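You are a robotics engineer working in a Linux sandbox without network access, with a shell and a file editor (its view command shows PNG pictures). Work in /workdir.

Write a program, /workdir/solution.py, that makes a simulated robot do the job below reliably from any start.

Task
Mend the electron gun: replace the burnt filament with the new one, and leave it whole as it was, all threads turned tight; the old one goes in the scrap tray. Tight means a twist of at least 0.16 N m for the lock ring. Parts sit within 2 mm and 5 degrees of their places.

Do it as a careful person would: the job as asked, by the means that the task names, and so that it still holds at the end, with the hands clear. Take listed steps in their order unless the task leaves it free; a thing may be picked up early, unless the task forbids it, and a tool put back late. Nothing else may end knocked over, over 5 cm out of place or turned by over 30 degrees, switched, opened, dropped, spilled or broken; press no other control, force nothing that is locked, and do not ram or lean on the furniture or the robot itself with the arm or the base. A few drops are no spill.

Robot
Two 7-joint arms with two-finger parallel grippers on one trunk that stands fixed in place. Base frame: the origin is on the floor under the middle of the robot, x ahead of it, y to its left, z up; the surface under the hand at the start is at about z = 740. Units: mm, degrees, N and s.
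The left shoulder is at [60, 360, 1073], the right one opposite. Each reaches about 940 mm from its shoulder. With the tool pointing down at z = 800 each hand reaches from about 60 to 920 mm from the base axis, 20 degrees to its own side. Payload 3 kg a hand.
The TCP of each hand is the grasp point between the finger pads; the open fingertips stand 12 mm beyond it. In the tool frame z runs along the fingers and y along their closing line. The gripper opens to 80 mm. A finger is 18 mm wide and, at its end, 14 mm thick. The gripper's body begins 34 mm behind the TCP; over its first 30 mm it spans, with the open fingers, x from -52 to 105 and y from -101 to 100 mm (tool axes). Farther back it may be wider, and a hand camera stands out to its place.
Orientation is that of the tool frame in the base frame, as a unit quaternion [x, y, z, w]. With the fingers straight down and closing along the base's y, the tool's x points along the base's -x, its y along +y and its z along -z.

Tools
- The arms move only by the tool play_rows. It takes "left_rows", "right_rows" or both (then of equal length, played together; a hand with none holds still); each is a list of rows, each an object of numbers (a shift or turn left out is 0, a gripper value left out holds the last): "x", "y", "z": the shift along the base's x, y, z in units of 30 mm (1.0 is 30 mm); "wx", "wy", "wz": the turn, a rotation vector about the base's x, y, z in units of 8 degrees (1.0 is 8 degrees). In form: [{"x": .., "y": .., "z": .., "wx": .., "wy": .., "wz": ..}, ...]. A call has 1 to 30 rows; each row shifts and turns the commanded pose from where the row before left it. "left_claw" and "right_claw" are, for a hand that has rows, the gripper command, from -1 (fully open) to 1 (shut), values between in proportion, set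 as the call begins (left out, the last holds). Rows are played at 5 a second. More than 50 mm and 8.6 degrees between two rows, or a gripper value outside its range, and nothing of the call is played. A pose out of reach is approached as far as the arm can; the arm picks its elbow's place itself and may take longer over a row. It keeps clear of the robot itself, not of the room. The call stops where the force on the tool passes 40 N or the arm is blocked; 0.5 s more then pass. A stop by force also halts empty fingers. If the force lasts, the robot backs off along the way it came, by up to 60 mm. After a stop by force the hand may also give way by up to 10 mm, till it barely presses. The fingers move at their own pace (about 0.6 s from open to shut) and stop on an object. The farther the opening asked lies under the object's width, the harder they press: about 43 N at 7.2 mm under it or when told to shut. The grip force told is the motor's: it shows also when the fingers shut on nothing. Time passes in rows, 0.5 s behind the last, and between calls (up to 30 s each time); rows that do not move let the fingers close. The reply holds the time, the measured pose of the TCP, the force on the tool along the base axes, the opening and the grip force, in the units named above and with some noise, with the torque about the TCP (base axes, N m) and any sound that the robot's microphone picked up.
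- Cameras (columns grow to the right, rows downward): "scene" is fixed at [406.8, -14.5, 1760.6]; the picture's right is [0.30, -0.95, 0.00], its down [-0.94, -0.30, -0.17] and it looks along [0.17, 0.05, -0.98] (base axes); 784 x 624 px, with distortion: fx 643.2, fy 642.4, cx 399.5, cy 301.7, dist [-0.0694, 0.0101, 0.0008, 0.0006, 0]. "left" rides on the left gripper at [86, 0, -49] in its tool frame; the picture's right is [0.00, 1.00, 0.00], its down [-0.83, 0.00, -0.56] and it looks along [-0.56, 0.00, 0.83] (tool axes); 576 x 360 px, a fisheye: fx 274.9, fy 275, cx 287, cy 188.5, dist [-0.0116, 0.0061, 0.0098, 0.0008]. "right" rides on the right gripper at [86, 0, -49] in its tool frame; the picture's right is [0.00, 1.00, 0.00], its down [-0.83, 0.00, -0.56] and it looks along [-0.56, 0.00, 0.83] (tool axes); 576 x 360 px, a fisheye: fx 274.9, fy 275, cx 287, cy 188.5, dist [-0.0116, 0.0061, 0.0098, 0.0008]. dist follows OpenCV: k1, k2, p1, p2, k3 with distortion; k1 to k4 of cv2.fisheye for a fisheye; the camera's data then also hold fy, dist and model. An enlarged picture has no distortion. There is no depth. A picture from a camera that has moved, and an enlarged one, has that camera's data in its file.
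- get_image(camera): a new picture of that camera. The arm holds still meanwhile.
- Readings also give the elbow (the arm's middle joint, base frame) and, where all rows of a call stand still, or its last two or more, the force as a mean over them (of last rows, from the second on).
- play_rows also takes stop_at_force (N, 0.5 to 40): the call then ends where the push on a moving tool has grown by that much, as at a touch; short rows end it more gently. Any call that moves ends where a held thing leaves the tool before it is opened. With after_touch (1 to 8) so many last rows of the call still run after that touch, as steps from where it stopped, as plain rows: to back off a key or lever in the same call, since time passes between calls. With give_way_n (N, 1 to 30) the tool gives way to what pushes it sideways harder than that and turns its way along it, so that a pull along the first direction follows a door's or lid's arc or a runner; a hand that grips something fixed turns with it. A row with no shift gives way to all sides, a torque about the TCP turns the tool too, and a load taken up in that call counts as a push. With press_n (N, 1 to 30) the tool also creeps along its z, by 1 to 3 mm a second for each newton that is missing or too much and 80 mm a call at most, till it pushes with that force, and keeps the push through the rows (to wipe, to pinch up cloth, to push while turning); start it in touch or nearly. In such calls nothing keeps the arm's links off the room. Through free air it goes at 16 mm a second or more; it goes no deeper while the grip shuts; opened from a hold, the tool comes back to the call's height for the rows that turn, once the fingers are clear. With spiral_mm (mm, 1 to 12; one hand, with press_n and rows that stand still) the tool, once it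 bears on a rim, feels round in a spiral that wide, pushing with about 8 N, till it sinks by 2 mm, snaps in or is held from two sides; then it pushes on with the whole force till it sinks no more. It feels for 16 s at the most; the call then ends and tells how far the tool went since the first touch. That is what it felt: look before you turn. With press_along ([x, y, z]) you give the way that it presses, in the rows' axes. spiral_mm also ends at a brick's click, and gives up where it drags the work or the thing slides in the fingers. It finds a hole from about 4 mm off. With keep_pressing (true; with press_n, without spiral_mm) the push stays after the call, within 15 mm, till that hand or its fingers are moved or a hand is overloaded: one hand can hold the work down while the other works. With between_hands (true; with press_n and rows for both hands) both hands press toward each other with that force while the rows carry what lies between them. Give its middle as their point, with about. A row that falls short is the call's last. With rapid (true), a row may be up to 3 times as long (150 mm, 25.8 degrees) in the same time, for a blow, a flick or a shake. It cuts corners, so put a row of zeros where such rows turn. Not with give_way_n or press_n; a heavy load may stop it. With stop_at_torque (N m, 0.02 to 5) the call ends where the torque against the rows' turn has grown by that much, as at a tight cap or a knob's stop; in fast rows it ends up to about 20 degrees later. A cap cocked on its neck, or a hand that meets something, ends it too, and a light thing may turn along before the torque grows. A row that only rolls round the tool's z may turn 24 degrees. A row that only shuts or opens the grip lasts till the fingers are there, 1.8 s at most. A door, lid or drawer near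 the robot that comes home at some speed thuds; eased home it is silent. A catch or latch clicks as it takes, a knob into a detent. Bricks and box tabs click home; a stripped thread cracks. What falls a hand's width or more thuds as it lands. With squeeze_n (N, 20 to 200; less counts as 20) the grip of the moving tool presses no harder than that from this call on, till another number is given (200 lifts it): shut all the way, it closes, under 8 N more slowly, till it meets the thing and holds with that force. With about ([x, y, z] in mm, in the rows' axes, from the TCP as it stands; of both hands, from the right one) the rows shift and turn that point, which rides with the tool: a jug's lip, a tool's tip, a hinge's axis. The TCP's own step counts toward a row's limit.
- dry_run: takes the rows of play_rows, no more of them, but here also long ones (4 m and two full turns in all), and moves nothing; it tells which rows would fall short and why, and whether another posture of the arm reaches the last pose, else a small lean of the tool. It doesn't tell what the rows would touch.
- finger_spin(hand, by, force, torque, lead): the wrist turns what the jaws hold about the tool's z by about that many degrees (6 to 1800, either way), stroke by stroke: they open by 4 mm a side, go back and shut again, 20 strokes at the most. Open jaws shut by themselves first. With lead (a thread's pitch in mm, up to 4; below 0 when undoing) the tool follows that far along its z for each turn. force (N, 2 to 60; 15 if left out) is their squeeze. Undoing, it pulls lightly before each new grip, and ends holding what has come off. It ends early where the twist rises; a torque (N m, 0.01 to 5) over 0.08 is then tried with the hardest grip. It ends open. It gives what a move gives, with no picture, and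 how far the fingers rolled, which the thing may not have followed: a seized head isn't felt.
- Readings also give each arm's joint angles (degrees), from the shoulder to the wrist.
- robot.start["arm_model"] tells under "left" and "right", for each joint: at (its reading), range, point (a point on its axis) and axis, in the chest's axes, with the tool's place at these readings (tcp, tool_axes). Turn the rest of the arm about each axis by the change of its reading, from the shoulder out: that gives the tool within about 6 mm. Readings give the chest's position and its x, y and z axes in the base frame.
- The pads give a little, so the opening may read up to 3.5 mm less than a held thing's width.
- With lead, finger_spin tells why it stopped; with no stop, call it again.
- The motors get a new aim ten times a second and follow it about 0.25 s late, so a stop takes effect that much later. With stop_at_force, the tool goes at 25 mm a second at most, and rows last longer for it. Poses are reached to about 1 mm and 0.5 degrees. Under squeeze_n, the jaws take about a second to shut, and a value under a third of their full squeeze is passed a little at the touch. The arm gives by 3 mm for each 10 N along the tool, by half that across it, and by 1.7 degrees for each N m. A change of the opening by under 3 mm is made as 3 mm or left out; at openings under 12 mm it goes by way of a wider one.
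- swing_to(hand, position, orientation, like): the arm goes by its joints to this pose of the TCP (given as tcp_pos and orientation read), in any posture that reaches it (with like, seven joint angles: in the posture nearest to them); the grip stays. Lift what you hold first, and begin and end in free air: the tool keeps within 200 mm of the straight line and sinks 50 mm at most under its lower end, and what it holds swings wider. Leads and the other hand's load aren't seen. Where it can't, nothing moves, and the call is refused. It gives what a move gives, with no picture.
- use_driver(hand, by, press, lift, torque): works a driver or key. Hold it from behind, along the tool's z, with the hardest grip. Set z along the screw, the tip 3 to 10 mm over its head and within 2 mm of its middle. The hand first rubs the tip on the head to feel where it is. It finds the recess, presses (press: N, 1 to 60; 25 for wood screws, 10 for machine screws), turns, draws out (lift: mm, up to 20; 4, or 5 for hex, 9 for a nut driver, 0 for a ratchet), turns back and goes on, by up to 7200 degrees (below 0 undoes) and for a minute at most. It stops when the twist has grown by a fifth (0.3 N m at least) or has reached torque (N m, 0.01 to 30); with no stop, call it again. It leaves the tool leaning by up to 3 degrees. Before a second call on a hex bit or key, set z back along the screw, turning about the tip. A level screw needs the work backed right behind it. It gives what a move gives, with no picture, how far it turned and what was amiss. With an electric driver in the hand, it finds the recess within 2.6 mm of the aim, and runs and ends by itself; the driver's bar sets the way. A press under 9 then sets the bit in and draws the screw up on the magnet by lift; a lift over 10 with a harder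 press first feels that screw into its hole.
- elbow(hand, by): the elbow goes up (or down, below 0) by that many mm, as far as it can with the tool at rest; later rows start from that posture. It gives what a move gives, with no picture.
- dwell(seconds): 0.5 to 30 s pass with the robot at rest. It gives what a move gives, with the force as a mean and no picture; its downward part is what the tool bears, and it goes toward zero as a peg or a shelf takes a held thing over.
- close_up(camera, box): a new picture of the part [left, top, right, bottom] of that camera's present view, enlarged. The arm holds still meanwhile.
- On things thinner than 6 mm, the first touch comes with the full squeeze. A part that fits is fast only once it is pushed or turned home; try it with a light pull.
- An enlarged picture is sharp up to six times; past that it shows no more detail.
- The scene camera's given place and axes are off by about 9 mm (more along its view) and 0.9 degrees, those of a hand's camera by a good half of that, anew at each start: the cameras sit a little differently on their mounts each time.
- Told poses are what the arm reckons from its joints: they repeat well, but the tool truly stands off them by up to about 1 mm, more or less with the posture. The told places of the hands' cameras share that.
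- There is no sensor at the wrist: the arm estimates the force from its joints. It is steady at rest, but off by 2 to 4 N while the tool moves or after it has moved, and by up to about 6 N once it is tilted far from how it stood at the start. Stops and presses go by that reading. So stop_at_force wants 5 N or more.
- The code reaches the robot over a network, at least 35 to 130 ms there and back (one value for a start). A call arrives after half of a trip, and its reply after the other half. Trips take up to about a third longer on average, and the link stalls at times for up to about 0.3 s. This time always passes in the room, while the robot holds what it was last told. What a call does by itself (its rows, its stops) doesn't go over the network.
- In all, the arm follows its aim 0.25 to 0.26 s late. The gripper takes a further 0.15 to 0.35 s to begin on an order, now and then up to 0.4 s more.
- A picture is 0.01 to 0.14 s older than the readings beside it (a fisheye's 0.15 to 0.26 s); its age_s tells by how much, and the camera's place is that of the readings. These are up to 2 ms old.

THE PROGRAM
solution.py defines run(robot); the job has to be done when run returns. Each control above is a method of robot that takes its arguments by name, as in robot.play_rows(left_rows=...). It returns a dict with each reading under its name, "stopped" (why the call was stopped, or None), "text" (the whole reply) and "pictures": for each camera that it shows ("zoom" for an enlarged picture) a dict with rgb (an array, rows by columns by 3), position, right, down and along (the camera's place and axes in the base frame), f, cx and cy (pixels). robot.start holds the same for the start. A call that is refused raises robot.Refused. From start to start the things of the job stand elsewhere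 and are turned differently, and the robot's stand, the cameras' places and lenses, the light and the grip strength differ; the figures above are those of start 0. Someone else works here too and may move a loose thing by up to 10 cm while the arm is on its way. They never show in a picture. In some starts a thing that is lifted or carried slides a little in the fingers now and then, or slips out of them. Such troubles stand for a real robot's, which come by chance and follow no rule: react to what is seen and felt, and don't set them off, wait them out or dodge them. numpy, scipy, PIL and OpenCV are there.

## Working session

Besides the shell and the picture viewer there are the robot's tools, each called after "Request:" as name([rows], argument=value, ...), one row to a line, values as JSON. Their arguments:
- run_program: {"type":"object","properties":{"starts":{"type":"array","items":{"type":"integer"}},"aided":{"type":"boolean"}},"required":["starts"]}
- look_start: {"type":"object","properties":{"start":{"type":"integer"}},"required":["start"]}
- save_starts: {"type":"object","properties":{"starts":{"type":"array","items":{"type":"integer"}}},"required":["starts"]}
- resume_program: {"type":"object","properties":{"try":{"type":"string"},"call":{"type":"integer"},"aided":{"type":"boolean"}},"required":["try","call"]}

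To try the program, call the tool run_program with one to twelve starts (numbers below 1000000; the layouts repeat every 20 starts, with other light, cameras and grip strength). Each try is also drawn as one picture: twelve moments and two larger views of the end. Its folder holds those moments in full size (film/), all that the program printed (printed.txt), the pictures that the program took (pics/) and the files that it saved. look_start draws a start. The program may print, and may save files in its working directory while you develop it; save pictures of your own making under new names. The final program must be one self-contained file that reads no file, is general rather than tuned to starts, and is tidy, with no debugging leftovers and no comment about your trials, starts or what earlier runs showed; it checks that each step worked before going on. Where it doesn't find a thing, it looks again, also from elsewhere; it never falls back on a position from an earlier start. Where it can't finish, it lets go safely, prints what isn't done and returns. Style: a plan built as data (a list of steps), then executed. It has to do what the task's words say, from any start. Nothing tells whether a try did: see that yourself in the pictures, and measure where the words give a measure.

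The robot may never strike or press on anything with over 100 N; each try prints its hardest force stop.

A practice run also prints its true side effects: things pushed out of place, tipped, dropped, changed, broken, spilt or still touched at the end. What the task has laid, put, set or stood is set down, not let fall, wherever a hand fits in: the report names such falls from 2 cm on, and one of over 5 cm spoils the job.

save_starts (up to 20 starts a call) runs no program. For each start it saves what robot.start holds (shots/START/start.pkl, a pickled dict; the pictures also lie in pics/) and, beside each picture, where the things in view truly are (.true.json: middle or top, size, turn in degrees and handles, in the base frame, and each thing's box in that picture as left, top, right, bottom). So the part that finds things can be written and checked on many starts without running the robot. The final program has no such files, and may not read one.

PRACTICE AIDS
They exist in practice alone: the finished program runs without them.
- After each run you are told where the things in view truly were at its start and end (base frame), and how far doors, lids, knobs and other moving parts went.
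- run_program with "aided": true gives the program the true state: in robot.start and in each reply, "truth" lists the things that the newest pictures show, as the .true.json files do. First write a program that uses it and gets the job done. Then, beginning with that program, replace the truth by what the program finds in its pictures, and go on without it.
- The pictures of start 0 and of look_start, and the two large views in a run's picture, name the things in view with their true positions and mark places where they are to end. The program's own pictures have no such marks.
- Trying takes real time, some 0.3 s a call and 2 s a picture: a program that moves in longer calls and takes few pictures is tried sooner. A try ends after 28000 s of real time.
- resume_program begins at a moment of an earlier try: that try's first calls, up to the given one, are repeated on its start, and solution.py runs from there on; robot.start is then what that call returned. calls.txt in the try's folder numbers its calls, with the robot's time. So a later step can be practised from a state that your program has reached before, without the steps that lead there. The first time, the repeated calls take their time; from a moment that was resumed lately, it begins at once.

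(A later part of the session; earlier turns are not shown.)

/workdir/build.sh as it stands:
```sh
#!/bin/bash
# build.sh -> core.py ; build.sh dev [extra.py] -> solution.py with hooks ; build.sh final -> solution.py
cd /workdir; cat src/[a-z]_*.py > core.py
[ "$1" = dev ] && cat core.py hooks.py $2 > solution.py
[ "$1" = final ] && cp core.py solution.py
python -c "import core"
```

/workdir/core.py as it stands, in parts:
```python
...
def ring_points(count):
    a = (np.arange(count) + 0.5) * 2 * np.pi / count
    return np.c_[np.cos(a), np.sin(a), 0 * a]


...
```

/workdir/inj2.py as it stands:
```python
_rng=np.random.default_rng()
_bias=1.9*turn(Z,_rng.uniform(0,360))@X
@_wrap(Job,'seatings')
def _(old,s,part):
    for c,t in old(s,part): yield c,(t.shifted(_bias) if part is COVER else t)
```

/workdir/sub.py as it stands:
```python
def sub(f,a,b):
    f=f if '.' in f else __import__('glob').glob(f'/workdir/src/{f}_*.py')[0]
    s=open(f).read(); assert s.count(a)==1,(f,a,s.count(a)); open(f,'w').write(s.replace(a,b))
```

```bash
cd /workdir && cat runs/044_start205/log.txt | cut -c1-220; cat runs/044_start205/printed.txt; cat runs/043_start205/log.txt | cut -c1-200 | sed -n 40,110p
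```

```text
 253.1   mount w1 [ 87.1   6.1 -47.6] 0.68
 254.7   mount w2 [ 87.2   6.  -47.4] 0.62
 266.1   mount w5 [ 91.9  -3.  -55.6] 0.82
 268.4   mount w6 [ 91.8  -3.  -55.6] 0.79
 272.4   tray w8 [705.  -13.5 740. ] 180 truth [704.0, -16.0, 753.0] 0
Done: restore
 303.7   saw w9 x1 burnt filament [684.2  41.9 753.8] tilt 89.6 share 0.46 spin 131 shade 0.30 truth [684.0, 43.0, 754.0] 90
 308.1     ! play_rows stopped in row 9 (left hand): the force on the tool changed by as much [] [685.   42.1 778.1] 42.1 [-0.9, 0.7, 1.3]
 308.1   feel left [684.1  41.8 765.5] yaw -138 lean -14 touch off [ 0.9  0.3 12.6] j7 -98.3
 327.7   tray w13 [703.5 -13.5 740. ] 180 truth [704.0, -16.0, 753.0] 0
 347.6     ! play_rows stopped in row 8 (right hand): the force on the tool changed by as muc [] [687.6  33.9 781.5] 0.0 [-2.5, -0.7, 1.0]
 347.6   feel right [687.3  34.  774.7] yaw 42 lean 24 touch off [ 0.3 -0.1  6.8] j7 1.3
Trying to put the burnt filament in the scrap tray: the fingers met something beside the burnt filament
 387.4   saw w14 x1 burnt filament [683.2  52.2 753.7] tilt 89.6 share 0.42 spin -46 shade 0.28 truth [683.0, 53.0, 754.0] 90
 393.0     ! play_rows stopped in row 14 (left hand): the force on the tool changed by as muc [] [683.8  49.2 763.8] 42.1 [-0.5, 1.2, 2.2]
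 393.0   feel left [684.6  50.3 762.1] yaw -91 lean -21 touch off [-0.8 -1.1  1.7] j7 -52.0
 396.9   held w15 burnt filament False [ 0.4  0.  11. ] askew 68.4 share 0.07 moved [-0.6  0.1  0.7] w 24.2 spin 104
 404.0   tray w16 [698.2  -7.1 740. ] 178 truth [695.0, -7.0, 753.0] 0
 411.7   feel left [699.5  -5.  767.1] yaw 60 lean -22  off [ 0.4 -0.2  1.4] j7 63.5
 414.5   NO w17 x1 burnt filament [698.3  -5.2 755.4] tilt 93.0 share 0.09 spin 155 shade 0.35 truth [699.0, -10.0, 758.0] 90
 424.2   saw w19 x2 burnt filament [700.4  -8.5 756.3] tilt 90.1 share 0.61 spin 104 shade 0.28 truth [699.0, -10.0, 758.0] 90
 431.9   tray w20 [699.   -7.5 740. ] 180 truth [695.0, -7.0, 753.0] 0
Done: put the burnt filament in the scrap tray
Done: take the hands clear
 352.4 Trying to put the burnt filament in the scrap tray: the fingers met something beside the burnt filament
 229.8   saw w23 x1 burnt filament [670.1 150.1 830.5] tilt 0.1 share 0.53 spin 88 shade 0.22 truth [670.0, 150.0, 830.0] 0
 233.0   saw w24 x1 burnt filament [670.1 150.3 830.1] tilt 0.2 share 0.57 spin -91 shade 0.31 truth [670.0, 150.0, 830.0] 0
 238.8   feel left [670.1 150.3 837.1] yaw 59 lean 0  off [0.4 0.3 0.4] j7 69.9
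 242.9   held w25 burnt filament True [-0.8  0.   9.8] askew 0.2 share 0.63 moved [-1.2  0.   0.4] w 26.6 spin -30
 245.7     ! play_rows stopped in row 5 (left hand): the held thing left the tool; the comman [] [677.1  62.6 872.3] 0.0 [-1.6, -0.4, -0.5]
Trying to put the burnt filament in the scrap tray: stopped in row 5 (left hand): the held thing left the tool; the commanded pose is now the measured one
 260.3   saw w27 x2 burnt filament [684.1  42.6 753. ] tilt 90.3 share 0.49 spin -48 shade 0.23 truth [684.0, 43.0, 754.0] 90
 271.5   saw w28 x1 burnt filament [684.5  42.3 754. ] tilt 89.6 share 0.47 spin -48 shade 0.29 truth [684.0, 43.0, 754.0] 90
 275.7     ! play_rows stopped in row 9 (left hand): the force on the tool changed by as much [] [684.7  42.1 777.8] 42.0 [-0.1, -0.7, 2.4]
 275.7   feel left [684.4  42.2 765.7] yaw -138 lean -14 touch off [ 0.3 -0.1 12.1] j7 -84.2
Trying to put the burnt filament in the scrap tray: the fingers met something beside the burnt filament
 289.1   saw w29 x1 burnt filament [683.9  42.8 753. ] tilt 90.3 share 0.35 spin 132 shade 0.21 truth [684.0, 43.0, 754.0] 90
 293.1     ! play_rows stopped in row 8 (left hand): the force on the tool changed by as much [] [684.1  40.9 777.5] 42.1 [-2.2, 0.2, 2.4]
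 293.1   feel left [683.1  42.  764.5] yaw 41 lean 20 touch off [ 1.  -1.1 13. ] j7 81.9
Trying to put the burnt filament in the scrap tray: the fingers met something beside the burnt filament
 306.6   saw w30 x1 burnt filament [684.3  42.3 753.6] tilt 89.6 share 0.46 spin 131 shade 0.28 truth [684.0, 43.0, 754.0] 90
 310.8     ! play_rows stopped in row 8 (left hand): the force on the tool changed by as much [] [683.8  41.  777. ] 42.0 [-0.9, 0.1, 2.2]
 310.8   feel left [684.   42.  765.3] yaw -138 lean -16 touch off [-0.2 -1.  11.7] j7 -82.1
Trying to put the burnt filament in the scrap tray: the fingers met something beside the burnt filament
Done: put the burnt filament in the scrap tray
 323.4   socket w32 [670.5 150.5 823.5] spin 90.0 share 0.56
Done: find the holes of the socket
 334.4   saw w33 x1 new filament [ 663.1 -177.   754.7] tilt 0.1 share 0.72 spin 25 shade 1.07 truth [663.0, -177.0, 753.0] 0
 338.3   saw w34 x1 new filament [ 662.9 -177.3  754.7] tilt 0.2 share 0.64 spin 26 shade 1.04 truth [663.0, -177.0, 753.0] 0
 343.7   feel right [ 662.9 -177.3  761.7] yaw 56 lean 0  off [-0.5 -0.5  0.1] j7 -32.5
 347.1   held w35 new filament True [-0.7 -0.1  8.9] askew 0.5 share 0.61 moved [-0.  -0.1 -0.2] w 26.6 spin 30
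 352.6     ! play_rows stopped in row 10 (right hand): the force on the tool changed by as mu [] [ 585.3 -102.5  761.5] 26.6 [-0.8, -0.9, 1.1]
 352.6   feel right [ 584.5 -102.6  759.1] yaw 60 lean 1 touch off [0.8 0.1 2.4] j7 -26.3
 355.4   saw w36 x1 new filament [ 585.5 -101.5  754.4] tilt 0.2 share 0.62 spin 30 shade 1.02 truth [585.0, -101.0, 753.0] 0
 366.1   saw w37 x1 new filament [ 585.8 -100.6  753.4] tilt 0.2 share 0.56 spin -152 shade 0.92 truth [585.0, -101.0, 753.0] 0
 372.4   feel left [ 585.8 -100.6  760.4] yaw -2 lean 0  off [-0.5  0.7  0.2] j7 49.5
 376.3   held w38 new filament True [0.  0.  9.1] askew 0.2 share 0.54 moved [ 0.5  0.  -0.1] w 26.6 spin -30
 380.5   held w39 new filament True [-0.1 -0.  12.1] askew 0.2 share 0.48 moved [-0.1 -0.1  2.9] w 26.4 spin -32
 385.5     ! play_rows stopped in row 6 (left hand): the force on the tool changed by as much [] [670.9 150.7 846.4] 26.4 [-1.5, -0.2, 2.3]
 385.5   feel left [670.5 150.4 838.1] yaw 58 lean -0 touch off [0.4 0.3 8.3] j7 79.0
 388.3   saw w40 x1 new filament [670.6 149.8 829.6] tilt 0.2 share 0.43 spin 88 shade 0.92 truth [670.0, 150.0, 830.0] 0
Done: plug in the new filament
 392.4   saw w41 x1 spacer ring [546.  275.6 743.6] tilt 0.2 share 0.76  truth [546.0, 276.0, 744.0] 0
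 397.6   feel left [546.  275.6 752.6] yaw 60 lean 0  off [ 0.  -0.2  0.2] j7 71.2
 401.7   held w42 spacer ring True [-0.8  0.   8.8] askew 0.2 share 0.75 moved [-0.6  0.  -0.4] w 31.2 
 405.1   held w43 spacer ring True [-0.9  0.   8.8] askew 0.3 share 0.73 moved [-0.1  0.   0. ] w 31.2 
 410.4   feel left [670.1 149.7 843.8] yaw 60 lean -0  off [0.5 0.4 1.9] j7 80.2
 413.2   saw w44 x1 spacer ring [670.6 149.9 836.5] tilt 0.3 share 0.77  truth [670.0, 150.0, 838.0] 0
Done: put back the spacer ring
 416.2   saw w45 x1 grid cup [723.6 302.7 754.8] tilt 0.2 share 0.54  truth [723.0, 303.0, 755.0] 0
 421.5   feel left [723.6 302.7 759.3] yaw 60 lean 0  off [ 0.1 -0.  -0.1] j7 65.8
 425.4   held w46 grid cup True [-0.4 -0.   5.8] askew 0.4 share 0.56 moved [-0.4 -0.  -0.1] w 38.0 
 429.2   held w47 grid cup True [-0.3 -0.1  5.8] askew 0.3 share 0.60 moved [ 0.1 -0.  -0. ] w 38.0 
 435.2   feel left [670.3 150.2 841.3] yaw 60 lean 0  off [0.5 0.3 1.9] j7 81.5
 437.8   saw w48 x1 grid cup [670.7 150.3 838.4] tilt 0.1 share 0.61  truth [671.0, 150.0, 840.0] 0
Done: put back the grid cup
 441.5   saw w49 x1 lock ring [630.  305.4 747.7] tilt 0.2 share 0.58  truth [631.0, 306.0, 748.0] 0
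 446.7   feel left [630.  305.4 753.2] yaw 60 lean 0  off [-0.3  0.3  0.3] j7 66.3
 450.6   held w50 lock ring True [-0.2  0.   5.8] askew 0.1 share 0.68 moved [-0.3  0.   0. ] w 53.4 
 454.5   held w51 lock ring True [-0.  0.  6.] askew 0.2 share 0.69 moved [ 0.1 -0.   0.2] w 52.9 
 460.6     ! play_rows stopped in row 14 (left hand): the force on the tool changed by as muc [] [670.  150.7 833.7] 52.0 [-2.7, 0.5, 0.7]
 460.6   feel left [670.6 150.4 826.5] yaw 60 lean -0 touch off [-0.6  0.3  7.2] j7 81.4
 463.2   saw w52 x1 lock ring [669.8 150.  827.7] tilt 0.6 share 0.67  truth [670.0, 150.0, 828.0] 0
Done: put back the lock ring
 465.7   saw w53 x1 lock ring [669.9 150.  827.7] tilt 0.6 share 0.67  truth [670.0, 150.0, 828.0] 0
 471.3   feel left [669.9 150.  833.2] yaw 60 lean 0  off [-0.1 -0.4 -0.1] j7 81.0
 543.3     ! finger_spin the twist at the wrist rose to the torque asked for ['fingers rolled: 1074.0', 'strokes: 8'] [670.2 150.4 829.7] 66.1 [-1.2, -0.9, 2.4]
 557.1     ! finger_spin the twist at the wrist rose to the torque asked for ['fingers rolled: 23.0', 'strokes: 2'] [669.9 150.2 829.9] 67.4 [-0.9, -0.8, 0.0]
 559.5   saw w54 x1 lock ring [670.8 150.7 823.7] tilt 0.9 share 0.62  truth [670.0, 150.0, 823.0] 0
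Done: turn the lock ring tight
 564.2   saw w55 x1 dust cover [516.2 191.3 754.1] tilt 0.5 share 0.73  truth [516.0, 192.0, 754.0] 0
 569.4   feel left [516.2 191.3 757.6] yaw -105 lean 0  off [-0.1 -0.2  0.9] j7 -64.2
 573.3   held w56 dust cover True [ 0.7 -0.   5.4] askew 0.3 share 0.74 moved [ 0.5 -0.   0.5] w 43.4 
 577.0   held w57 dust cover True [ 0.8 -0.1  5.4] askew 0.3 share 0.71 moved [ 0. -0. -0.] w 43.4 
 583.2   feel left [670.4 147.8 847.9] yaw -105 lean 0  off [-0.2  0.1  2.2] j7 -72.9
 586.4   saw w58 x1 dust cover [670.6 148.2 845.2] tilt 0.4 share 0.67  truth [670.0, 148.0, 846.0] 0
```

View /workdir/runs/044_start205/film.png

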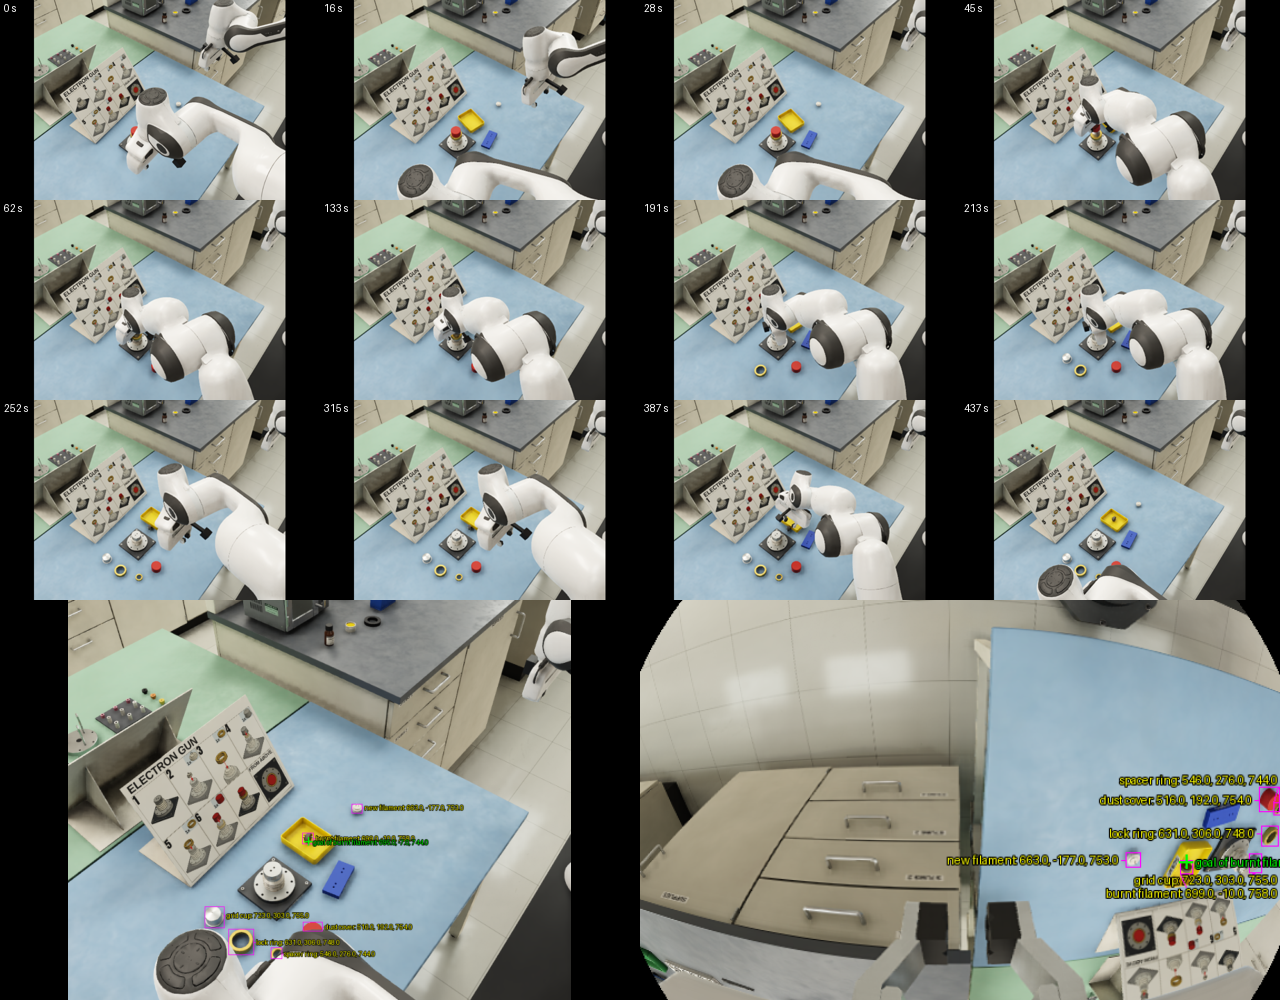

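```bash
cd /workdir && ./build.sh dev inj2.py && mkdir -p tmp/src_v4 && cp src/* tmp/src_v4/
```

```text
(no output)
```

Request:
run_program(starts=[224,225,236,245,227,238], aided=true)

```text
start 224: the program ran to its end; ended at 954 s after 676 calls; force stops 0; side effects: none; picture: runs/045_start224/film.png
truly, at the start (base frame, mm): new filament middle [560.0, -47.0, 753.0], turned -161.0 degrees; dust cover middle [720.0, 100.0, 846.0], turned -90.0 degrees; lock ring middle [720.0, 100.0, 823.0], turned -90.0 degrees; gun scrap top [763.0, -189.0, 744.0], turned -57.0 degrees; scrap tray middle [763.0, -189.0, 753.0], turned -57.0 degrees; filament holder middle [702.0, -49.0, 747.0], turned -87.0 degrees
truly, at the end (base frame, mm): new filament middle [720.0, 100.0, 830.0], turned -89.0 degrees; grid cup middle [720.0, 100.0, 839.0], turned -83.0 degrees; dust cover middle [592.0, 6.0, 754.0], turned -90.0 degrees; lock ring middle [720.0, 100.0, 823.0], turned -78.0 degrees; burnt filament middle [767.0, -191.0, 757.0], turned -147.0 degrees; gun scrap top [763.0, -189.0, 744.0], turned -57.0 degrees
 563.0 Trying to put back the dust cover: the dust cover does not go on
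 591.8 Trying to put back the dust cover: the dust cover does not go on
 620.3 Trying to put back the dust cover: the dust cover does not go on
 649.0 Trying to put back the dust cover: the dust cover does not go on
 678.0 Trying to put back the dust cover: the dust cover does not go on
 706.7 Trying to put back the dust cover: the dust cover does not go on
 735.4 Trying to put back the dust cover: the dust cover does not go on
 764.0 Trying to put back the dust cover: the dust cover does not go on
 792.5 Trying to put back the dust cover: the dust cover does not go on
 821.1 Trying to put back the dust cover: the dust cover does not go on
 849.9 Trying to put back the dust cover: the dust cover does not go on
 878.3 Trying to put back the dust cover: the dust cover does not go on
 906.8 Trying to put back the dust cover: the dust cover does not go on
 935.6 Trying to put back the dust cover: the dust cover does not go on
 954.3 Not done: put back the dust cover; centre the dust cover on the lock ring; take the hands clear

start 225: the program ran to its end; ended at 675 s after 334 calls; force stops 0; side effects: none; picture: runs/045_start225/film.png
truly, at the start (base frame, mm): new filament middle [663.0, -177.0, 753.0], turned 25.0 degrees; dust cover middle [670.0, 150.0, 846.0], turned -90.0 degrees; lock ring middle [670.0, 150.0, 823.0], turned -90.0 degrees; gun scrap top [706.0, 6.0, 744.0], turned -13.0 degrees; filament holder middle [562.0, 35.0, 747.0], turned -76.0 degrees; scrap tray middle [706.0, 6.0, 753.0], turned -13.0 degrees
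truly, at the end (base frame, mm): new filament middle [670.0, 151.0, 830.0], turned 91.0 degrees; spacer ring middle [669.0, 151.0, 838.0], turned -69.0 degrees; grid cup middle [670.0, 151.0, 840.0], turned -90.0 degrees; dust cover middle [670.0, 151.0, 846.0], turned -90.0 degrees; lock ring middle [670.0, 150.0, 823.0], turned -26.0 degrees; burnt filament middle [709.0, 6.0, 757.0], turned 151.0 degrees; gun scrap top [706.0, 6.0, 744.0], turned -13.0 degrees

start 236: the program ran to its end; ended at 547 s after 277 calls; force stops 0; side effects: none; picture: runs/045_start236/film.png
truly, at the start (base frame, mm): new filament middle [631.0, 66.0, 753.0], turned -87.0 degrees; dust cover middle [620.0, 200.0, 846.0], turned -90.0 degrees; lock ring middle [620.0, 200.0, 823.0], turned -90.0 degrees; gun scrap top [765.0, -37.0, 744.0], turned -83.0 degrees; scrap tray middle [765.0, -37.0, 753.0], turned -83.0 degrees; filament holder middle [562.0, -20.0, 747.0], turned -88.0 degrees
truly, at the end (base frame, mm): new filament middle [620.0, 200.0, 830.0], turned -89.0 degrees; dust cover middle [620.0, 201.0, 845.0], turned -90.0 degrees; lock ring middle [620.0, 200.0, 823.0], turned 57.0 degrees; burnt filament middle [768.0, -39.0, 757.0], turned -148.0 degrees; gun scrap top [765.0, -37.0, 744.0], turned -83.0 degrees

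start 245: the program ran to its end; ended at 615 s after 310 calls; force stops 0; side effects: none; picture: runs/045_start245/film.png
truly, at the start (base frame, mm): new filament middle [663.0, -177.0, 753.0], turned 25.0 degrees; dust cover middle [670.0, 150.0, 846.0], turned -90.0 degrees; lock ring middle [670.0, 150.0, 823.0], turned -90.0 degrees; gun scrap top [706.0, 6.0, 744.0], turned -13.0 degrees; scrap tray middle [706.0, 6.0, 753.0], turned -13.0 degrees; filament holder middle [562.0, 35.0, 747.0], turned -76.0 degrees
truly, at the end (base frame, mm): new filament middle [670.0, 151.0, 830.0], turned 91.0 degrees; spacer ring middle [670.0, 151.0, 838.0], turned -73.0 degrees; grid cup middle [670.0, 150.0, 840.0], turned -105.0 degrees; dust cover middle [670.0, 150.0, 846.0], turned -90.0 degrees; lock ring middle [670.0, 150.0, 823.0], turned 161.0 degrees; burnt filament middle [709.0, 7.0, 757.0], turned 135.0 degrees; gun scrap top [706.0, 6.0, 744.0], turned -13.0 degrees
 362.2 Trying to put back the spacer ring: stopped in row 3 (left hand): the held thing left the tool; the commanded pose is now the measured one

start 227: the program ran to its end; ended at 589 s after 279 calls; force stops 0; side effects: none; picture: runs/045_start227/film.png
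truly, at the start (base frame, mm): new filament middle [517.0, -134.0, 753.0], turned 5.0 degrees; dust cover middle [570.0, 100.0, 846.0], turned -90.0 degrees; lock ring middle [570.0, 100.0, 823.0], turned -90.0 degrees; gun scrap top [617.0, -191.0, 744.0], turned -83.0 degrees; leaflet middle [824.0, 171.0, 873.0], turned -101.0 degrees; scrap tray middle [617.0, -191.0, 753.0], turned -83.0 degrees; filament holder middle [522.0, -76.0, 747.0], turned -90.0 degrees
truly, at the end (base frame, mm): new filament middle [570.0, 100.0, 830.0], turned 89.0 degrees; dust cover middle [570.0, 100.0, 846.0], turned -90.0 degrees; lock ring middle [570.0, 100.0, 823.0], turned -22.0 degrees; burnt filament middle [619.0, -193.0, 757.0], turned -149.0 degrees; gun scrap top [617.0, -191.0, 744.0], turned -83.0 degrees

start 238: the program ran to its end; ended at 597 s after 291 calls; force stops 0; side effects: none; picture: runs/045_start238/film.png
truly, at the start (base frame, mm): new filament middle [581.0, -27.0, 753.0], turned -45.0 degrees; dust cover middle [570.0, 100.0, 846.0], turned -90.0 degrees; lock ring middle [570.0, 100.0, 823.0], turned -90.0 degrees; gun scrap top [641.0, -144.0, 744.0], turned -91.0 degrees; filament holder middle [525.0, -135.0, 747.0], turned -83.0 degrees; scrap tray middle [641.0, -144.0, 753.0], turned -91.0 degrees; leaflet middle [797.0, 204.0, 873.0], turned -83.0 degrees
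truly, at the end (base frame, mm): new filament middle [570.0, 100.0, 830.0], turned -89.0 degrees; dust cover middle [570.0, 100.0, 845.0], turned -90.0 degrees; lock ring middle [570.0, 100.0, 823.0], turned -106.0 degrees; burnt filament middle [643.0, -144.0, 757.0], turned 149.0 degrees; gun scrap top [641.0, -144.0, 744.0], turned -91.0 degrees
 209.6 Trying to take off the spacer ring: stopped in row 10 (right hand): the held thing left the tool; the commanded pose is now the measured one
```

```bash
cd /workdir && grep -n -A28 "Done: turn the lock" runs/045_start224/log.txt | cut -c1-190; for s in 225 236 245 227 238; do echo == $s; grep -A30 "Done: put back the dust" runs/045_start$s/log.txt | cut -c1-170; done; cat src/d_parts.py
```

```text
100:Done: turn the lock ring tight
101- 526.5   saw w53 x1 dust cover [560.6 104.8 753.8] tilt 0.2 share 0.77  truth [560.0, 105.0, 754.0] 0
102- 531.8   feel left [560.6 104.8 757.3] yaw -135 lean 0  off [0.6 0.1 0.7] j7 -90.4
103- 535.8   held w54 dust cover True [-0.7  0.   4.1] askew 0.2 share 0.76 moved [-0.1  0.  -0.6] w 43.4 
104- 539.5   held w55 dust cover True [-0.6  0.   4.1] askew 0.2 share 0.76 moved [ 0.  0. -0.] w 43.4 
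105- 543.9     ! play_rows stopped in row 7 (left hand): the force on the tool changed by as much [] [722.   98.1 867.9] 43.4 [-0.2, 0.2, 0.9]
106- 543.9   feel left [721.9  98.2 846.8] yaw -135 lean -0 touch off [ 0.1 -0.1 21.1] j7 -102.5
107- 546.9     ! play_rows stopped in row 4 (left hand): the force on the tool changed by as much [] [722.1  99.3 867.5] 43.4 [1.0, -0.4, -0.1]
108- 546.9   feel left [723.1  98.8 846.8] yaw -135 lean -0 touch off [-1.   0.5 20.7] j7 -102.6
109- 550.0     ! play_rows stopped in row 4 (left hand): the force on the tool changed by as much [] [721.5  97.5 867.7] 43.4 [0.2, -1.8, 1.0]
110- 550.0   feel left [720.8  97.5 846.8] yaw -135 lean -0 touch off [ 0.7 -0.  20.9] j7 -102.8
111- 553.1     ! play_rows stopped in row 4 (left hand): the force on the tool changed by as much [] [721.4  99.3 866.3] 43.4 [0.5, -1.5, 1.4]
112- 553.1   feel left [721.9  99.5 846.8] yaw -135 lean -0 touch off [-0.5 -0.2 19.5] j7 -102.5
113- 556.1     ! play_rows stopped in row 3 (left hand): the force on the tool changed by as much [] [722.2  96.7 867.9] 43.4 [0.5, -0.9, -0.3]
114- 556.1   feel left [721.9  96.9 846.8] yaw -135 lean -0 touch off [ 0.3 -0.2 21.1] j7 -102.0
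115- 559.2     ! play_rows stopped in row 4 (left hand): the force on the tool changed by as much [] [720.9  99.  866.5] 43.4 [0.5, -1.0, -0.4]
116- 559.2   feel left [720.8  98.8 846.8] yaw -135 lean -0 touch off [ 0.1  0.2 19.7] j7 -102.9
117- 562.2     ! play_rows stopped in row 3 (left hand): the force on the tool changed by as much [] [723.2  97.5 867.7] 43.4 [0.3, -0.8, -0.5]
118- 562.2   feel left [723.1  97.5 846.8] yaw -135 lean -0 touch off [ 0.1 -0.  20.9] j7 -102.4
119-Trying to put back the dust cover: the dust cover does not go on
120- 566.3   held w56 dust cover True [-0.7 -0.   3.9] askew 0.3 share 0.78 moved [-0.1 -0.1 -0.1] w 43.4 
121- 568.0   held w57 dust cover True [-0.6 -0.   3.9] askew 0.2 share 0.76 moved [ 0.1 -0.  -0. ] w 43.4 
122- 572.6     ! play_rows stopped in row 7 (left hand): the force on the tool changed by as much [] [721.9  98.1 867.4] 43.4 [1.0, -0.5, -0.2]
123- 572.6   feel left [722.   98.1 846.6] yaw -135 lean -0 touch off [-0.1 -0.  20.8] j7 -102.9
124- 575.6     ! play_rows stopped in row 4 (left hand): the force on the tool changed by as much [] [723.1  99.4 867.7] 43.4 [0.2, -0.3, -0.3]
125- 575.6   feel left [723.1  98.8 846.6] yaw -135 lean -0 touch off [ 0.   0.6 21.1] j7 -102.5
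126- 578.7     ! play_rows stopped in row 4 (left hand): the force on the tool changed by as much [] [720.8  97.  867.5] 43.4 [1.9, 0.1, 0.9]
127- 578.7   feel left [720.8  97.5 846.6] yaw -135 lean -0 touch off [-0.  -0.5 20.9] j7 -102.2
128- 581.9     ! play_rows stopped in row 4 (left hand): the force on the tool changed by as much [] [722.2  99.  867.2] 43.4 [0.3, -0.6, -0.3]
== 225
Done: put back the dust cover
 635.8   saw w66 x1 dust cover [668.6 149.8 845. ] tilt 0.5 share 0.66  truth [669.0, 149.0, 846.0] 0
 635.8   off centre w67 [-0.3 -1.6  0. ] truth [669.0, 149.0, 846.0] 0
 639.0   saw w68 x1 dust cover [668.4 149.3 844.9] tilt 0.5 share 0.65  truth [669.0, 149.0, 846.0] 0
 644.5   feel left [668.4 149.3 848.4] yaw -165 lean 0  off [-0.3  0.4 -0.2] j7 -126.4
 647.5   feel left [668.7 150.8 848.3] yaw -165 lean -0  off [-0.3 -0.2 -0. ] j7 -126.5
 648.5   feel left [668.7 151.2 848.3] yaw -165 lean -0  off [ 0.1 -0.  -0.1] j7 -126.6
 651.2   saw w69 x1 dust cover [669.  152.4 845.3] tilt 0.5 share 0.64  truth [669.0, 151.0, 846.0] 0
 651.2   off centre w70 [-0.1  1.1  0. ] truth [669.0, 151.0, 846.0] 0
 654.8   saw w71 x1 dust cover [668.8 152.5 845. ] tilt 0.4 share 0.66  truth [669.0, 151.0, 846.0] 0
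 660.3   feel left [668.8 152.5 848.5] yaw -165 lean 0  off [-0.3  0.2  0.2] j7 -127.0
 663.1   feel left [668.8 151.5 848.7] yaw -165 lean 0  off [-0.4  0.   0.1] j7 -126.9
 664.2   feel left [669.  151.3 848.7] yaw -165 lean 0  off [ 0.4  0.  -0.1] j7 -127.0
 666.9   saw w72 x1 dust cover [669.3 152.2 845.3] tilt 0.5 share 0.66  truth [670.0, 151.0, 846.0] 0
 666.9   off centre w73 [0.3 0.7 0. ] truth [670.0, 151.0, 846.0] 0
Done: centre the dust cover on the lock ring
Done: take the hands clear
== 236
Done: put back the dust cover
 539.1   saw w57 x1 dust cover [618.8 200.4 844.9] tilt 0.3 share 0.64  truth [620.0, 201.0, 845.0] 0
 539.1   off centre w58 [0.4 0.6 0. ] truth [620.0, 201.0, 845.0] 0
Done: centre the dust cover on the lock ring
Done: take the hands clear
== 245
Done: put back the dust cover
 592.5   saw w61 x1 dust cover [668.7 151.3 844.9] tilt 0.2 share 0.73  truth [670.0, 152.0, 846.0] 0
 592.5   off centre w62 [0.3 1.5 0. ] truth [670.0, 152.0, 846.0] 0
 595.6   saw w63 x1 dust cover [668.7 151.2 844.9] tilt 0.2 share 0.73  truth [670.0, 152.0, 846.0] 0
 601.0   feel left [668.7 151.2 848.4] yaw -165 lean 0  off [0.1 0.2 0.5] j7 -127.1
 603.7   feel left [668.6 149.5 848.6] yaw -165 lean -0  off [-0.2 -0.5  0.2] j7 -126.9
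 604.7   feel left [668.7 150.  848.6] yaw -165 lean -0  off [-0.3  0.1  0.1] j7 -127.0
 607.3   saw w64 x1 dust cover [668.6 150.  844.8] tilt 0.2 share 0.73  truth [670.0, 150.0, 846.0] 0
 607.3   off centre w65 [0.1 0.3 0. ] truth [670.0, 150.0, 846.0] 0
Done: centre the dust cover on the lock ring
Done: take the hands clear
== 227
Done: put back the dust cover
 581.0   saw w59 x1 dust cover [570.2 100.8 845.3] tilt 0.2 share 0.76  truth [570.0, 100.0, 846.0] 0
 581.0   off centre w60 [-0.3  0.5  0. ] truth [570.0, 100.0, 846.0] 0
Done: centre the dust cover on the lock ring
Done: take the hands clear
== 238
Done: put back the dust cover
 573.7   saw w58 x1 dust cover [569.9  99.3 844.9] tilt 0.3 share 0.82  truth [569.0, 100.0, 845.0] 0
 573.7   off centre w59 [-1.2 -0.2  0. ] truth [569.0, 100.0, 845.0] 0
 577.0   saw w60 x1 dust cover [569.9  99.3 845. ] tilt 0.3 share 0.81  truth [569.0, 100.0, 845.0] 0
 582.6   feel right [569.9  99.3 848.5] yaw 60 lean 0  off [-0.2  0.4  0.4] j7 -9.9
 585.9   feel right [571.2  99.4 848.8] yaw 60 lean -0  off [ 0.  -0.7  0.1] j7 -9.8
 586.9   feel right [571.2 100.1 848.8] yaw 60 lean 0  off [-0.3 -0.2  0. ] j7 -9.8
 589.8   saw w61 x1 dust cover [571.2  99.1 844.8] tilt 0.3 share 0.82  truth [570.0, 100.0, 845.0] 0
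 589.8   off centre w62 [ 0.2 -0.3  0. ] truth [570.0, 100.0, 845.0] 0
Done: centre the dust cover on the lock ring
Done: take the hands clear
# ---------------------------------------------------------------- the parts

@dataclass(frozen=True)
class Colour:
    """Bounds on how much brighter, warmer and greener than the mat a thing looks, as log ratios."""
    bright: tuple
    warm: tuple
    green: tuple

    def matches(self, tints):
        low, high = np.array([self.bright, self.warm, self.green]).T
        return ((tints > low) & (tints < high)).all(-1)


MAT = Colour((-0.9, 0.5), (-0.2, 0.12), (-0.08, 0.08))
RED = Colour((-2.0, 0.5), (0.7, 4.0), (-2.0, -0.2))
YELLOW = Colour((-1.6, 0.8), (0.55, 4.0), (0.12, 2.0))
BLUE = Colour((-1.5, 0.5), (-3.0, -0.25), (-1.0, -0.08))
PALE = Colour((-0.35, 1.0), (0.12, 0.6), (-0.12, 0.12))
GREY = Colour((-0.8, 1.0), (0.1, 0.6), (-0.12, 0.12))
DARK = Colour((-3.0, -0.6), (0.0, 1.0), (-0.2, 0.25))


@dataclass(frozen=True, eq=False)
class Part:
    name: str
    shape: Turned
    colour: Colour
    seat: float             # height of its foot over the socket when it is home
    entry: float            # from this height over its seat on, the gun guides it
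    band: float             # height over its foot at which it is gripped
    width: float            # its diameter there
    depth: float            # how far beyond the TCP that band is held
    spare: float = 0.0      # how far the fingertips may pass its foot on the gun
    pitch: float = 0.0      # of its thread

    @property
    def opening(self):
        return 2 * self.shape.radius + 14


GUN_HEIGHT = 84.0           # from the table to the socket
GUN = Turned([(0, -74), (50, -74), (50, -60.5), (21, -60.5), (21, 0), (0, 0)])
SOCKET = Turned([(0, -1), (22, -1), (21.3, 0), (0, 0)], bores=[(-5.5, 2.6, 0), (5.5, 2.6, 0)])
FILAMENT = Turned([(0, 0), (13.5, 0), (14, 0.5), (14, 8.4), (13.4, 9), (10, 9), (10, 12), (9, 13), (0, 13)],
                  rods=[(-5.5, 1.2, -7, 0), (5.5, 1.2, -7, 0), (-3.4, 0.9, 13, 18.8), (3.4, 0.9, 13, 18.8)])

NEW_FILAMENT = Part("new filament", FILAMENT, PALE, seat=0, entry=6.5, band=4.5, width=28, depth=9)
BURNT_FILAMENT = Part("burnt filament", FILAMENT, DARK, seat=0, entry=6.5, band=4.5, width=28, depth=9)
SPACER = Part("spacer ring",
              Turned([(11.3, 0), (15.2, 0), (16, 0.8), (16, 8.2), (15.2, 9), (11.3, 9), (10.5, 8.2), (10.5, 0.8)]),
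              YELLOW, seat=9, entry=2.5, band=4.5, width=32, depth=8.5, spare=7)
CUP = Part("grid cup",
           Turned([(17, 0), (22, 0), (22, 2.8), (19, 2.8), (19, 25), (18.2, 26), (0.9, 31), (0.9, 29), (17, 24)]),
           GREY, seat=0, entry=7, band=14, width=38, depth=6)
RING = Part("lock ring",
            Turned([(23.6, 0), (26, 0), (27, 0.6), (27, 14.4), (26, 16), (19.75, 16), (19.75, 12.5), (23.6, 12.5)]),
            YELLOW, seat=-9, entry=7, band=8, width=54, depth=5.5, spare=10, pitch=1.5)
COVER = Part("dust cover",
             Turned([(20, 0), (22.5, 0), (22.5, 27.5), (21, 29), (0, 29), (0, 26.5), (20, 26.5)]),
             RED, seat=7, entry=8, band=14, width=45, depth=4)
```

```bash
cd /workdir && PYTHONPATH=. python - <<'E'
from sub import sub
sub('g',"        for aside in (np.zeros(3), *(1.3 * ring_points(6)[[0, 3, 1, 4, 2, 5]])):\n","        for aside in ASIDES:\n")
sub('g',"THREAD = 5.0 ","ASIDES = [np.zeros(3), *1.3 * ring_points(6), *2.6 * ring_points(10)]     # where a part is felt for its way in\nTHREAD = 5.0 ")
E
sed -n 1,16p src/g_job.py; grep -n "def ring_points" -A4 src/a_geom.py
sed -i 's/^_bias=.*/_bias=np.array([1.5,-1.5,0])/' inj2.py; ./build.sh dev inj2.py; cat src/e_table.py
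```

```text
# ---------------------------------------------------------------- the job

ATTEMPTS = 14               # at each step
TABLE_GUESS = 740.0
OUTLOOKS = [(0, 0), (50, 80), (-50, -70)]
RULED_OUT = 1e4
SURE, FAIR, FAINT = 0.38, 0.33, 0.25    # how much of its edges a part must show: in one picture, in two, once more
SIGHT = 2.6                 # by so much two sightings of one place may differ
CENTRED = 1.1               # so near the gun's axis the cover is left, with a margin for the measure
HOVER = 45.0                # from so high over a grasp the part is looked at
YAWS = np.arange(0, 360, 15.0)
ASIDES = [np.zeros(3), *1.3 * ring_points(6), *2.6 * ring_points(10)]     # where a part is felt for its way in
THREAD = 5.0                # the lock ring's way along its thread
BOUT = 700.0                # it is undone by so much at most, before it is looked at again
TWIST = 0.35                # N m, with a good margin over what counts as tight

# ---------------------------------------------------------------- the table

TRAY_SIZE, TRAY_HEIGHT, TRAY_FLOOR = np.array([120.0, 90.0]), 26.0, 4.0
HOLDER_HEIGHT, TALLEST = 14.0, 270.0


def largest(mask):
    labels, _ = ndimage.label(mask)
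    return labels == 1 + np.argmax(np.bincount(labels.ravel(), minlength=2)[1:])


class Survey:
    """What some overviews show of the table, on a grid of cells."""

    CELL = 3.0
    CORNER = np.array([150.0, -600.0])
    PLACES = CORNER + CELL * np.moveaxis(np.indices((300, 440)), 0, -1)

    def __init__(self, views, z):
        self.views, self.z = views, z
        self.usable = [self.usable_pixels(view) for view in views]
        self.tints = [self.tints_of(view, usable) for view, usable in zip(views, self.usable)]

    @staticmethod
    def usable_pixels(view):
        """The pixels within the lens's circle that lie above the hand's own fingers."""
        rows, columns = np.indices(view.rgb.shape[:2])
        fingertips = view.pixels(view.tool([Pads.FRONT, 0, 18]))[1]
        return (rows < fingertips) & (np.hypot(columns - view.centre[0], rows - view.centre[1]) < view.focal[0])

    @staticmethod
    def tints_of(view, usable):
        r, g, b = np.moveaxis(np.log(cv2.GaussianBlur(view.rgb.astype(np.float32), (0, 0), 1) + 8), -1, 0)
        tints = np.dstack([(r + g + b) / 3, r - b, g - (r + b) / 2])
        bluish = usable & (tints[..., 1] < np.percentile(tints[usable, 1], 50))
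        tints -= np.median(tints[bluish], 0)
        mat = (usable & MAT.matches(tints)).astype(np.float32)
        weight = cv2.GaussianBlur(mat, (0, 0), 20)[..., None]
        return tints - cv2.GaussianBlur(tints * mat[..., None], (0, 0), 20) / (weight + 0.02)

    def coloured(self, colour):
        return [colour.matches(tints) for tints in self.tints]

    def changed(self, before):
        """The pixels that differ from those of an earlier survey from the same places, and show no mat."""
        masks, play = [], np.ones((5, 5), np.uint8)
        for mat, *views in zip(self.coloured(MAT), self.views, before.views):
            now, then = (np.sqrt(cv2.GaussianBlur(view.rgb.astype(np.float32), (0, 0), 1) + 8) for view in views)
            then *= np.median(now / then, (0, 1))
            beyond = np.maximum(np.maximum(now - cv2.dilate(then, play), cv2.erode(then, play) - now), 0)
            masks.append(~mat & (np.linalg.norm(beyond, axis=2) > 0.1 * np.median(now)))
        return masks

    def without(self, masks, things, margin):
        """Some masks, less the pixels of some (shape, pose) things."""
        for shape, pose in things:
            masks = [mask & ~view.covered(shape, pose, margin) for view, mask in zip(self.views, masks)]
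        return masks

    def share(self, masks, height):
        """For each cell, the share of the views that have their mask set at some height over it."""
        points = np.dstack([self.PLACES, np.full(self.PLACES.shape[:2], self.z + height)])
        hits = seen = 0.0
        for view, usable, mask in zip(self.views, self.usable, masks):
            layers = np.dstack([usable & mask, usable]).astype(np.float32)
            found = cv2.remap(layers, view.pixels(points).astype(np.float32), None, cv2.INTER_LINEAR)
            hits, seen = hits + found[..., 0], seen + found[..., 1]
        return hits / np.maximum(seen, 1)

    def around(self, share, inner, outer):
        """For each cell, the mean of a share between two distances from it."""
        radii = np.hypot(*np.ogrid[-15:16, -15:16]) * self.CELL
        ring = ((radii >= inner) & (radii <= outer)).astype(np.float32)
        return cv2.filter2D(share.astype(np.float32), -1, ring / ring.sum())

    def spots(self, masks, radius, height, weight=1.0, least=0.12):
        """The places of the round spots in some masks, the clearest first."""
        share = self.share(masks, height)
        score = weight * (self.around(share, 0, radius) - self.around(share, radius + 7, radius + 16))
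        found = []
        while score.max() > least and len(found) < 4:
            place = self.PLACES[np.unravel_index(score.argmax(), score.shape)]
            found.append(level(place, self.z))
            score[self.distance(place) < radius + 15] = 0
        return found

    def distance(self, place):
        return apart(self.PLACES, place)

    def gun(self):
        """The place of the gun, known by its red cover."""
        spots = self.spots(self.coloured(RED), COVER.shape.radius, GUN_HEIGHT + COVER.seat + COVER.shape.top, least=0.5)
        if not spots:
            raise Trouble("the gun is not in sight")
        return spots[0]

    def tray(self):
        """The scrap tray's pose, with its x along the long side."""
        mask = ndimage.binary_fill_holes(largest(ndimage.binary_opening(self.share(self.coloured(YELLOW), 16) > 0.6)))
        if not 0.6 < mask.sum() * self.CELL**2 / TRAY_SIZE.prod() < 1.5:
            raise Trouble("the scrap tray is not in sight")
        centre, (length, breadth), yaw = cv2.minAreaRect(self.PLACES[mask].astype(np.float32))
        return Pose(level(centre, self.z), turn(Z, yaw + 90 * (length < breadth)))


class Table:
    """The free mat, and how high the gun's stand and the other things on it rise."""

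    def __init__(self, survey, gun):
        self.survey, self.z, self.tray = survey, survey.z, survey.tray()
        self.free = largest(ndimage.binary_opening(survey.share(survey.coloured(MAT), 0) > 0.2))
        from_gun = survey.distance(gun)
        outline = cv2.convexHull(cv2.findNonZero(self.free.astype(np.uint8)))
        self.top = cv2.fillConvexPoly(np.zeros(self.free.shape, np.uint8), outline, 1) > 0
        taken = ~self.free & (np.cumsum(self.top, 0) > 2) & (self.over_tray(Survey.PLACES) > 8)
        holder = taken & (survey.share(survey.coloured(BLUE), 10) > 0.3)
        other = ndimage.binary_opening(taken & ~holder & (from_gun > 98))
        labels, _ = ndimage.label(other)
        self.tall = other & (np.bincount(labels.ravel())[labels] * Survey.CELL**2 > 80**2)
        # The leaflet is the only tall thing, and it leans away from the robot.
        lean = 3 * Survey.CELL * ndimage.maximum_filter1d(np.cumsum(self.tall, 0), 21, axis=1)
        self.loose = other & ~self.tall
        self.open = ndimage.binary_erosion(self.top, iterations=3) & ~ndimage.binary_erosion(self.tall, iterations=2)
        # Nothing is known of what stands beside and behind the table.
        beyond = ndimage.binary_dilation(~self.top & (np.cumsum(self.top[::-1], 0)[::-1] == 0), iterations=4)
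        self.heights = np.select(
            [beyond, from_gun < 26, from_gun < 52, self.tall, holder, taken & (from_gun <= 98)],
            [TALLEST, GUN_HEIGHT, 24, np.minimum(lean, TALLEST), HOLDER_HEIGHT, 11])

    def over_tray(self, points):
        """How far points lie outside the tray's outline (below 0: inside it)."""
        return (np.abs((points[..., :2] - self.tray.p[:2]) @ self.tray.R[:2, :2]) - TRAY_SIZE / 2).max(-1)

    def explain(self, place, radius):
        """Strikes the loose thing at some place from the map, now that it is known for a part."""
        near = self.loose & (self.survey.distance(place) < radius)
        self.loose, self.free = self.loose & ~near, self.free | near

    def spots_like(self, part, known):
        """Where a part's colour lies on the mat, apart from some known things."""
        survey, radius = self.survey, part.shape.radius
        on_mat = np.minimum(2 * survey.around(self.free, radius + 7, radius + 16), 1) ** 2
        weight = on_mat * self.open * (self.over_tray(Survey.PLACES) > 10)
        return survey.spots(survey.without(survey.coloured(part.colour), known, 2), radius, 13, weight)

    def spots_since(self, before, part, known):
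        """Where something of a part's size has appeared since an earlier survey, apart from some known things."""
        survey = self.survey
        # The tray and the holder may have been moved, so they come last.
        fittings = (self.over_tray(Survey.PLACES) < 5) | (self.heights == HOLDER_HEIGHT)
        changes = survey.without(survey.changed(before), known, 6)
        return survey.spots(changes, part.shape.radius, 15, self.open * np.where(fittings, 0.4, 1), least=0.1)

    def room(self):
        """For each cell, how far the free mat reaches round it; tall things count as nearer."""
        free = np.pad(self.free & (self.over_tray(Survey.PLACES) > 3), 1)
        return np.minimum(Survey.CELL * ndimage.distance_transform_edt(free)[1:-1, 1:-1],
                          Survey.CELL * ndimage.distance_transform_edt(self.heights < 60) - 70)

    def floor(self, place):
        """The point that a thing near some place would rest on."""
        return level(place, self.ground(place + grid(8, 8, 0, 8), loose=0).min())

    def ground(self, points, loose=30.0):
        """The height of whatever lies under some points; unknown loose things count as so high."""
        i, j = np.clip(np.round((points[..., :2] - Survey.CORNER) / Survey.CELL).astype(int),
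                       0, np.array(self.free.shape) - 1).T
        outside = self.over_tray(points)
        tray = np.select([outside < -7, outside < 3], [TRAY_FLOOR, TRAY_HEIGHT])
        return self.z + np.maximum(np.maximum(self.heights[i, j], loose * self.loose[i, j]), tray)
```

Request:
run_program(starts=[224,244,256,229], aided=true)

```text
start 224: the program ran to its end; ended at 865 s after 423 calls; force stops 0; side effects: none; picture: runs/046_start224/film.png
truly, at the start (base frame, mm): new filament middle [560.0, -47.0, 753.0], turned -161.0 degrees; dust cover middle [720.0, 100.0, 846.0], turned -90.0 degrees; lock ring middle [720.0, 100.0, 823.0], turned -90.0 degrees; gun scrap top [763.0, -189.0, 744.0], turned -57.0 degrees; scrap tray middle [763.0, -189.0, 753.0], turned -57.0 degrees; filament holder middle [702.0, -49.0, 747.0], turned -87.0 degrees
truly, at the end (base frame, mm): new filament middle [720.0, 100.0, 830.0], turned -92.0 degrees; spacer ring middle [720.0, 101.0, 838.0], turned -91.0 degrees; grid cup middle [720.0, 101.0, 839.0], turned -63.0 degrees; dust cover middle [721.0, 100.0, 845.0], turned -93.0 degrees; lock ring middle [720.0, 100.0, 823.0], turned 74.0 degrees; burnt filament middle [765.0, -190.0, 757.0], turned -148.0 degrees; gun scrap top [763.0, -189.0, 744.0], turned -57.0 degrees
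 217.1 Trying to take off the grid cup: stopped in row 8 (left hand): the held thing left the tool; the commanded pose is now the measured one
 530.0 Trying to put back the grid cup: the grid cup has shifted in the hand

start 244: the program ran to its end; ended at 664 s after 328 calls; force stops 0; side effects: none; picture: runs/046_start244/film.png
truly, at the start (base frame, mm): new filament middle [560.0, -46.0, 753.0], turned -161.0 degrees; dust cover middle [720.0, 100.0, 846.0], turned -90.0 degrees; lock ring middle [720.0, 100.0, 823.0], turned -90.0 degrees; gun scrap top [763.0, -189.0, 744.0], turned -57.0 degrees; scrap tray middle [763.0, -189.0, 753.0], turned -57.0 degrees; filament holder middle [702.0, -49.0, 747.0], turned -87.0 degrees
truly, at the end (base frame, mm): new filament middle [720.0, 100.0, 830.0], turned -90.0 degrees; spacer ring middle [719.0, 100.0, 838.0], turned -119.0 degrees; grid cup middle [720.0, 100.0, 840.0], turned -89.0 degrees; dust cover middle [719.0, 100.0, 846.0], turned -90.0 degrees; lock ring middle [720.0, 100.0, 823.0], turned 157.0 degrees; burnt filament middle [765.0, -191.0, 757.0], turned -149.0 degrees; gun scrap top [763.0, -189.0, 744.0], turned -57.0 degrees

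start 256: the program ran to its end; ended at 600 s after 310 calls; force stops 0; side effects: none; picture: runs/046_start256/film.png
truly, at the start (base frame, mm): new filament middle [631.0, 66.0, 753.0], turned -87.0 degrees; dust cover middle [620.0, 200.0, 846.0], turned -90.0 degrees; lock ring middle [620.0, 200.0, 823.0], turned -90.0 degrees; gun scrap top [765.0, -37.0, 744.0], turned -83.0 degrees; filament holder middle [562.0, -20.0, 747.0], turned -88.0 degrees; scrap tray middle [765.0, -37.0, 753.0], turned -83.0 degrees
truly, at the end (base frame, mm): new filament middle [620.0, 200.0, 830.0], turned -92.0 degrees; dust cover middle [620.0, 201.0, 845.0], turned -90.0 degrees; lock ring middle [620.0, 200.0, 823.0], turned 80.0 degrees; burnt filament middle [766.0, -37.0, 757.0], turned -148.0 degrees; gun scrap top [765.0, -37.0, 744.0], turned -83.0 degrees

start 229: the program ran to its end; ended at 494 s after 261 calls; force stops 0; side effects: none; picture: runs/046_start229/film.png
truly, at the start (base frame, mm): new filament middle [607.0, -104.0, 753.0], turned 143.0 degrees; dust cover middle [620.0, 0.0, 846.0], turned -90.0 degrees; lock ring middle [620.0, 0.0, 823.0], turned -90.0 degrees; gun scrap top [765.0, -261.0, 744.0], turned -110.0 degrees; filament holder middle [575.0, -248.0, 747.0], turned -121.0 degrees; leaflet middle [852.0, 53.0, 873.0], turned -87.0 degrees; scrap tray middle [765.0, -261.0, 753.0], turned -110.0 degrees
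truly, at the end (base frame, mm): new filament middle [620.0, 0.0, 830.0], turned 91.0 degrees; dust cover middle [620.0, -1.0, 845.0], turned -90.0 degrees; lock ring middle [620.0, 0.0, 823.0], turned 48.0 degrees; burnt filament middle [769.0, -261.0, 757.0], turned 179.0 degrees; gun scrap top [765.0, -261.0, 744.0], turned -110.0 degrees
```

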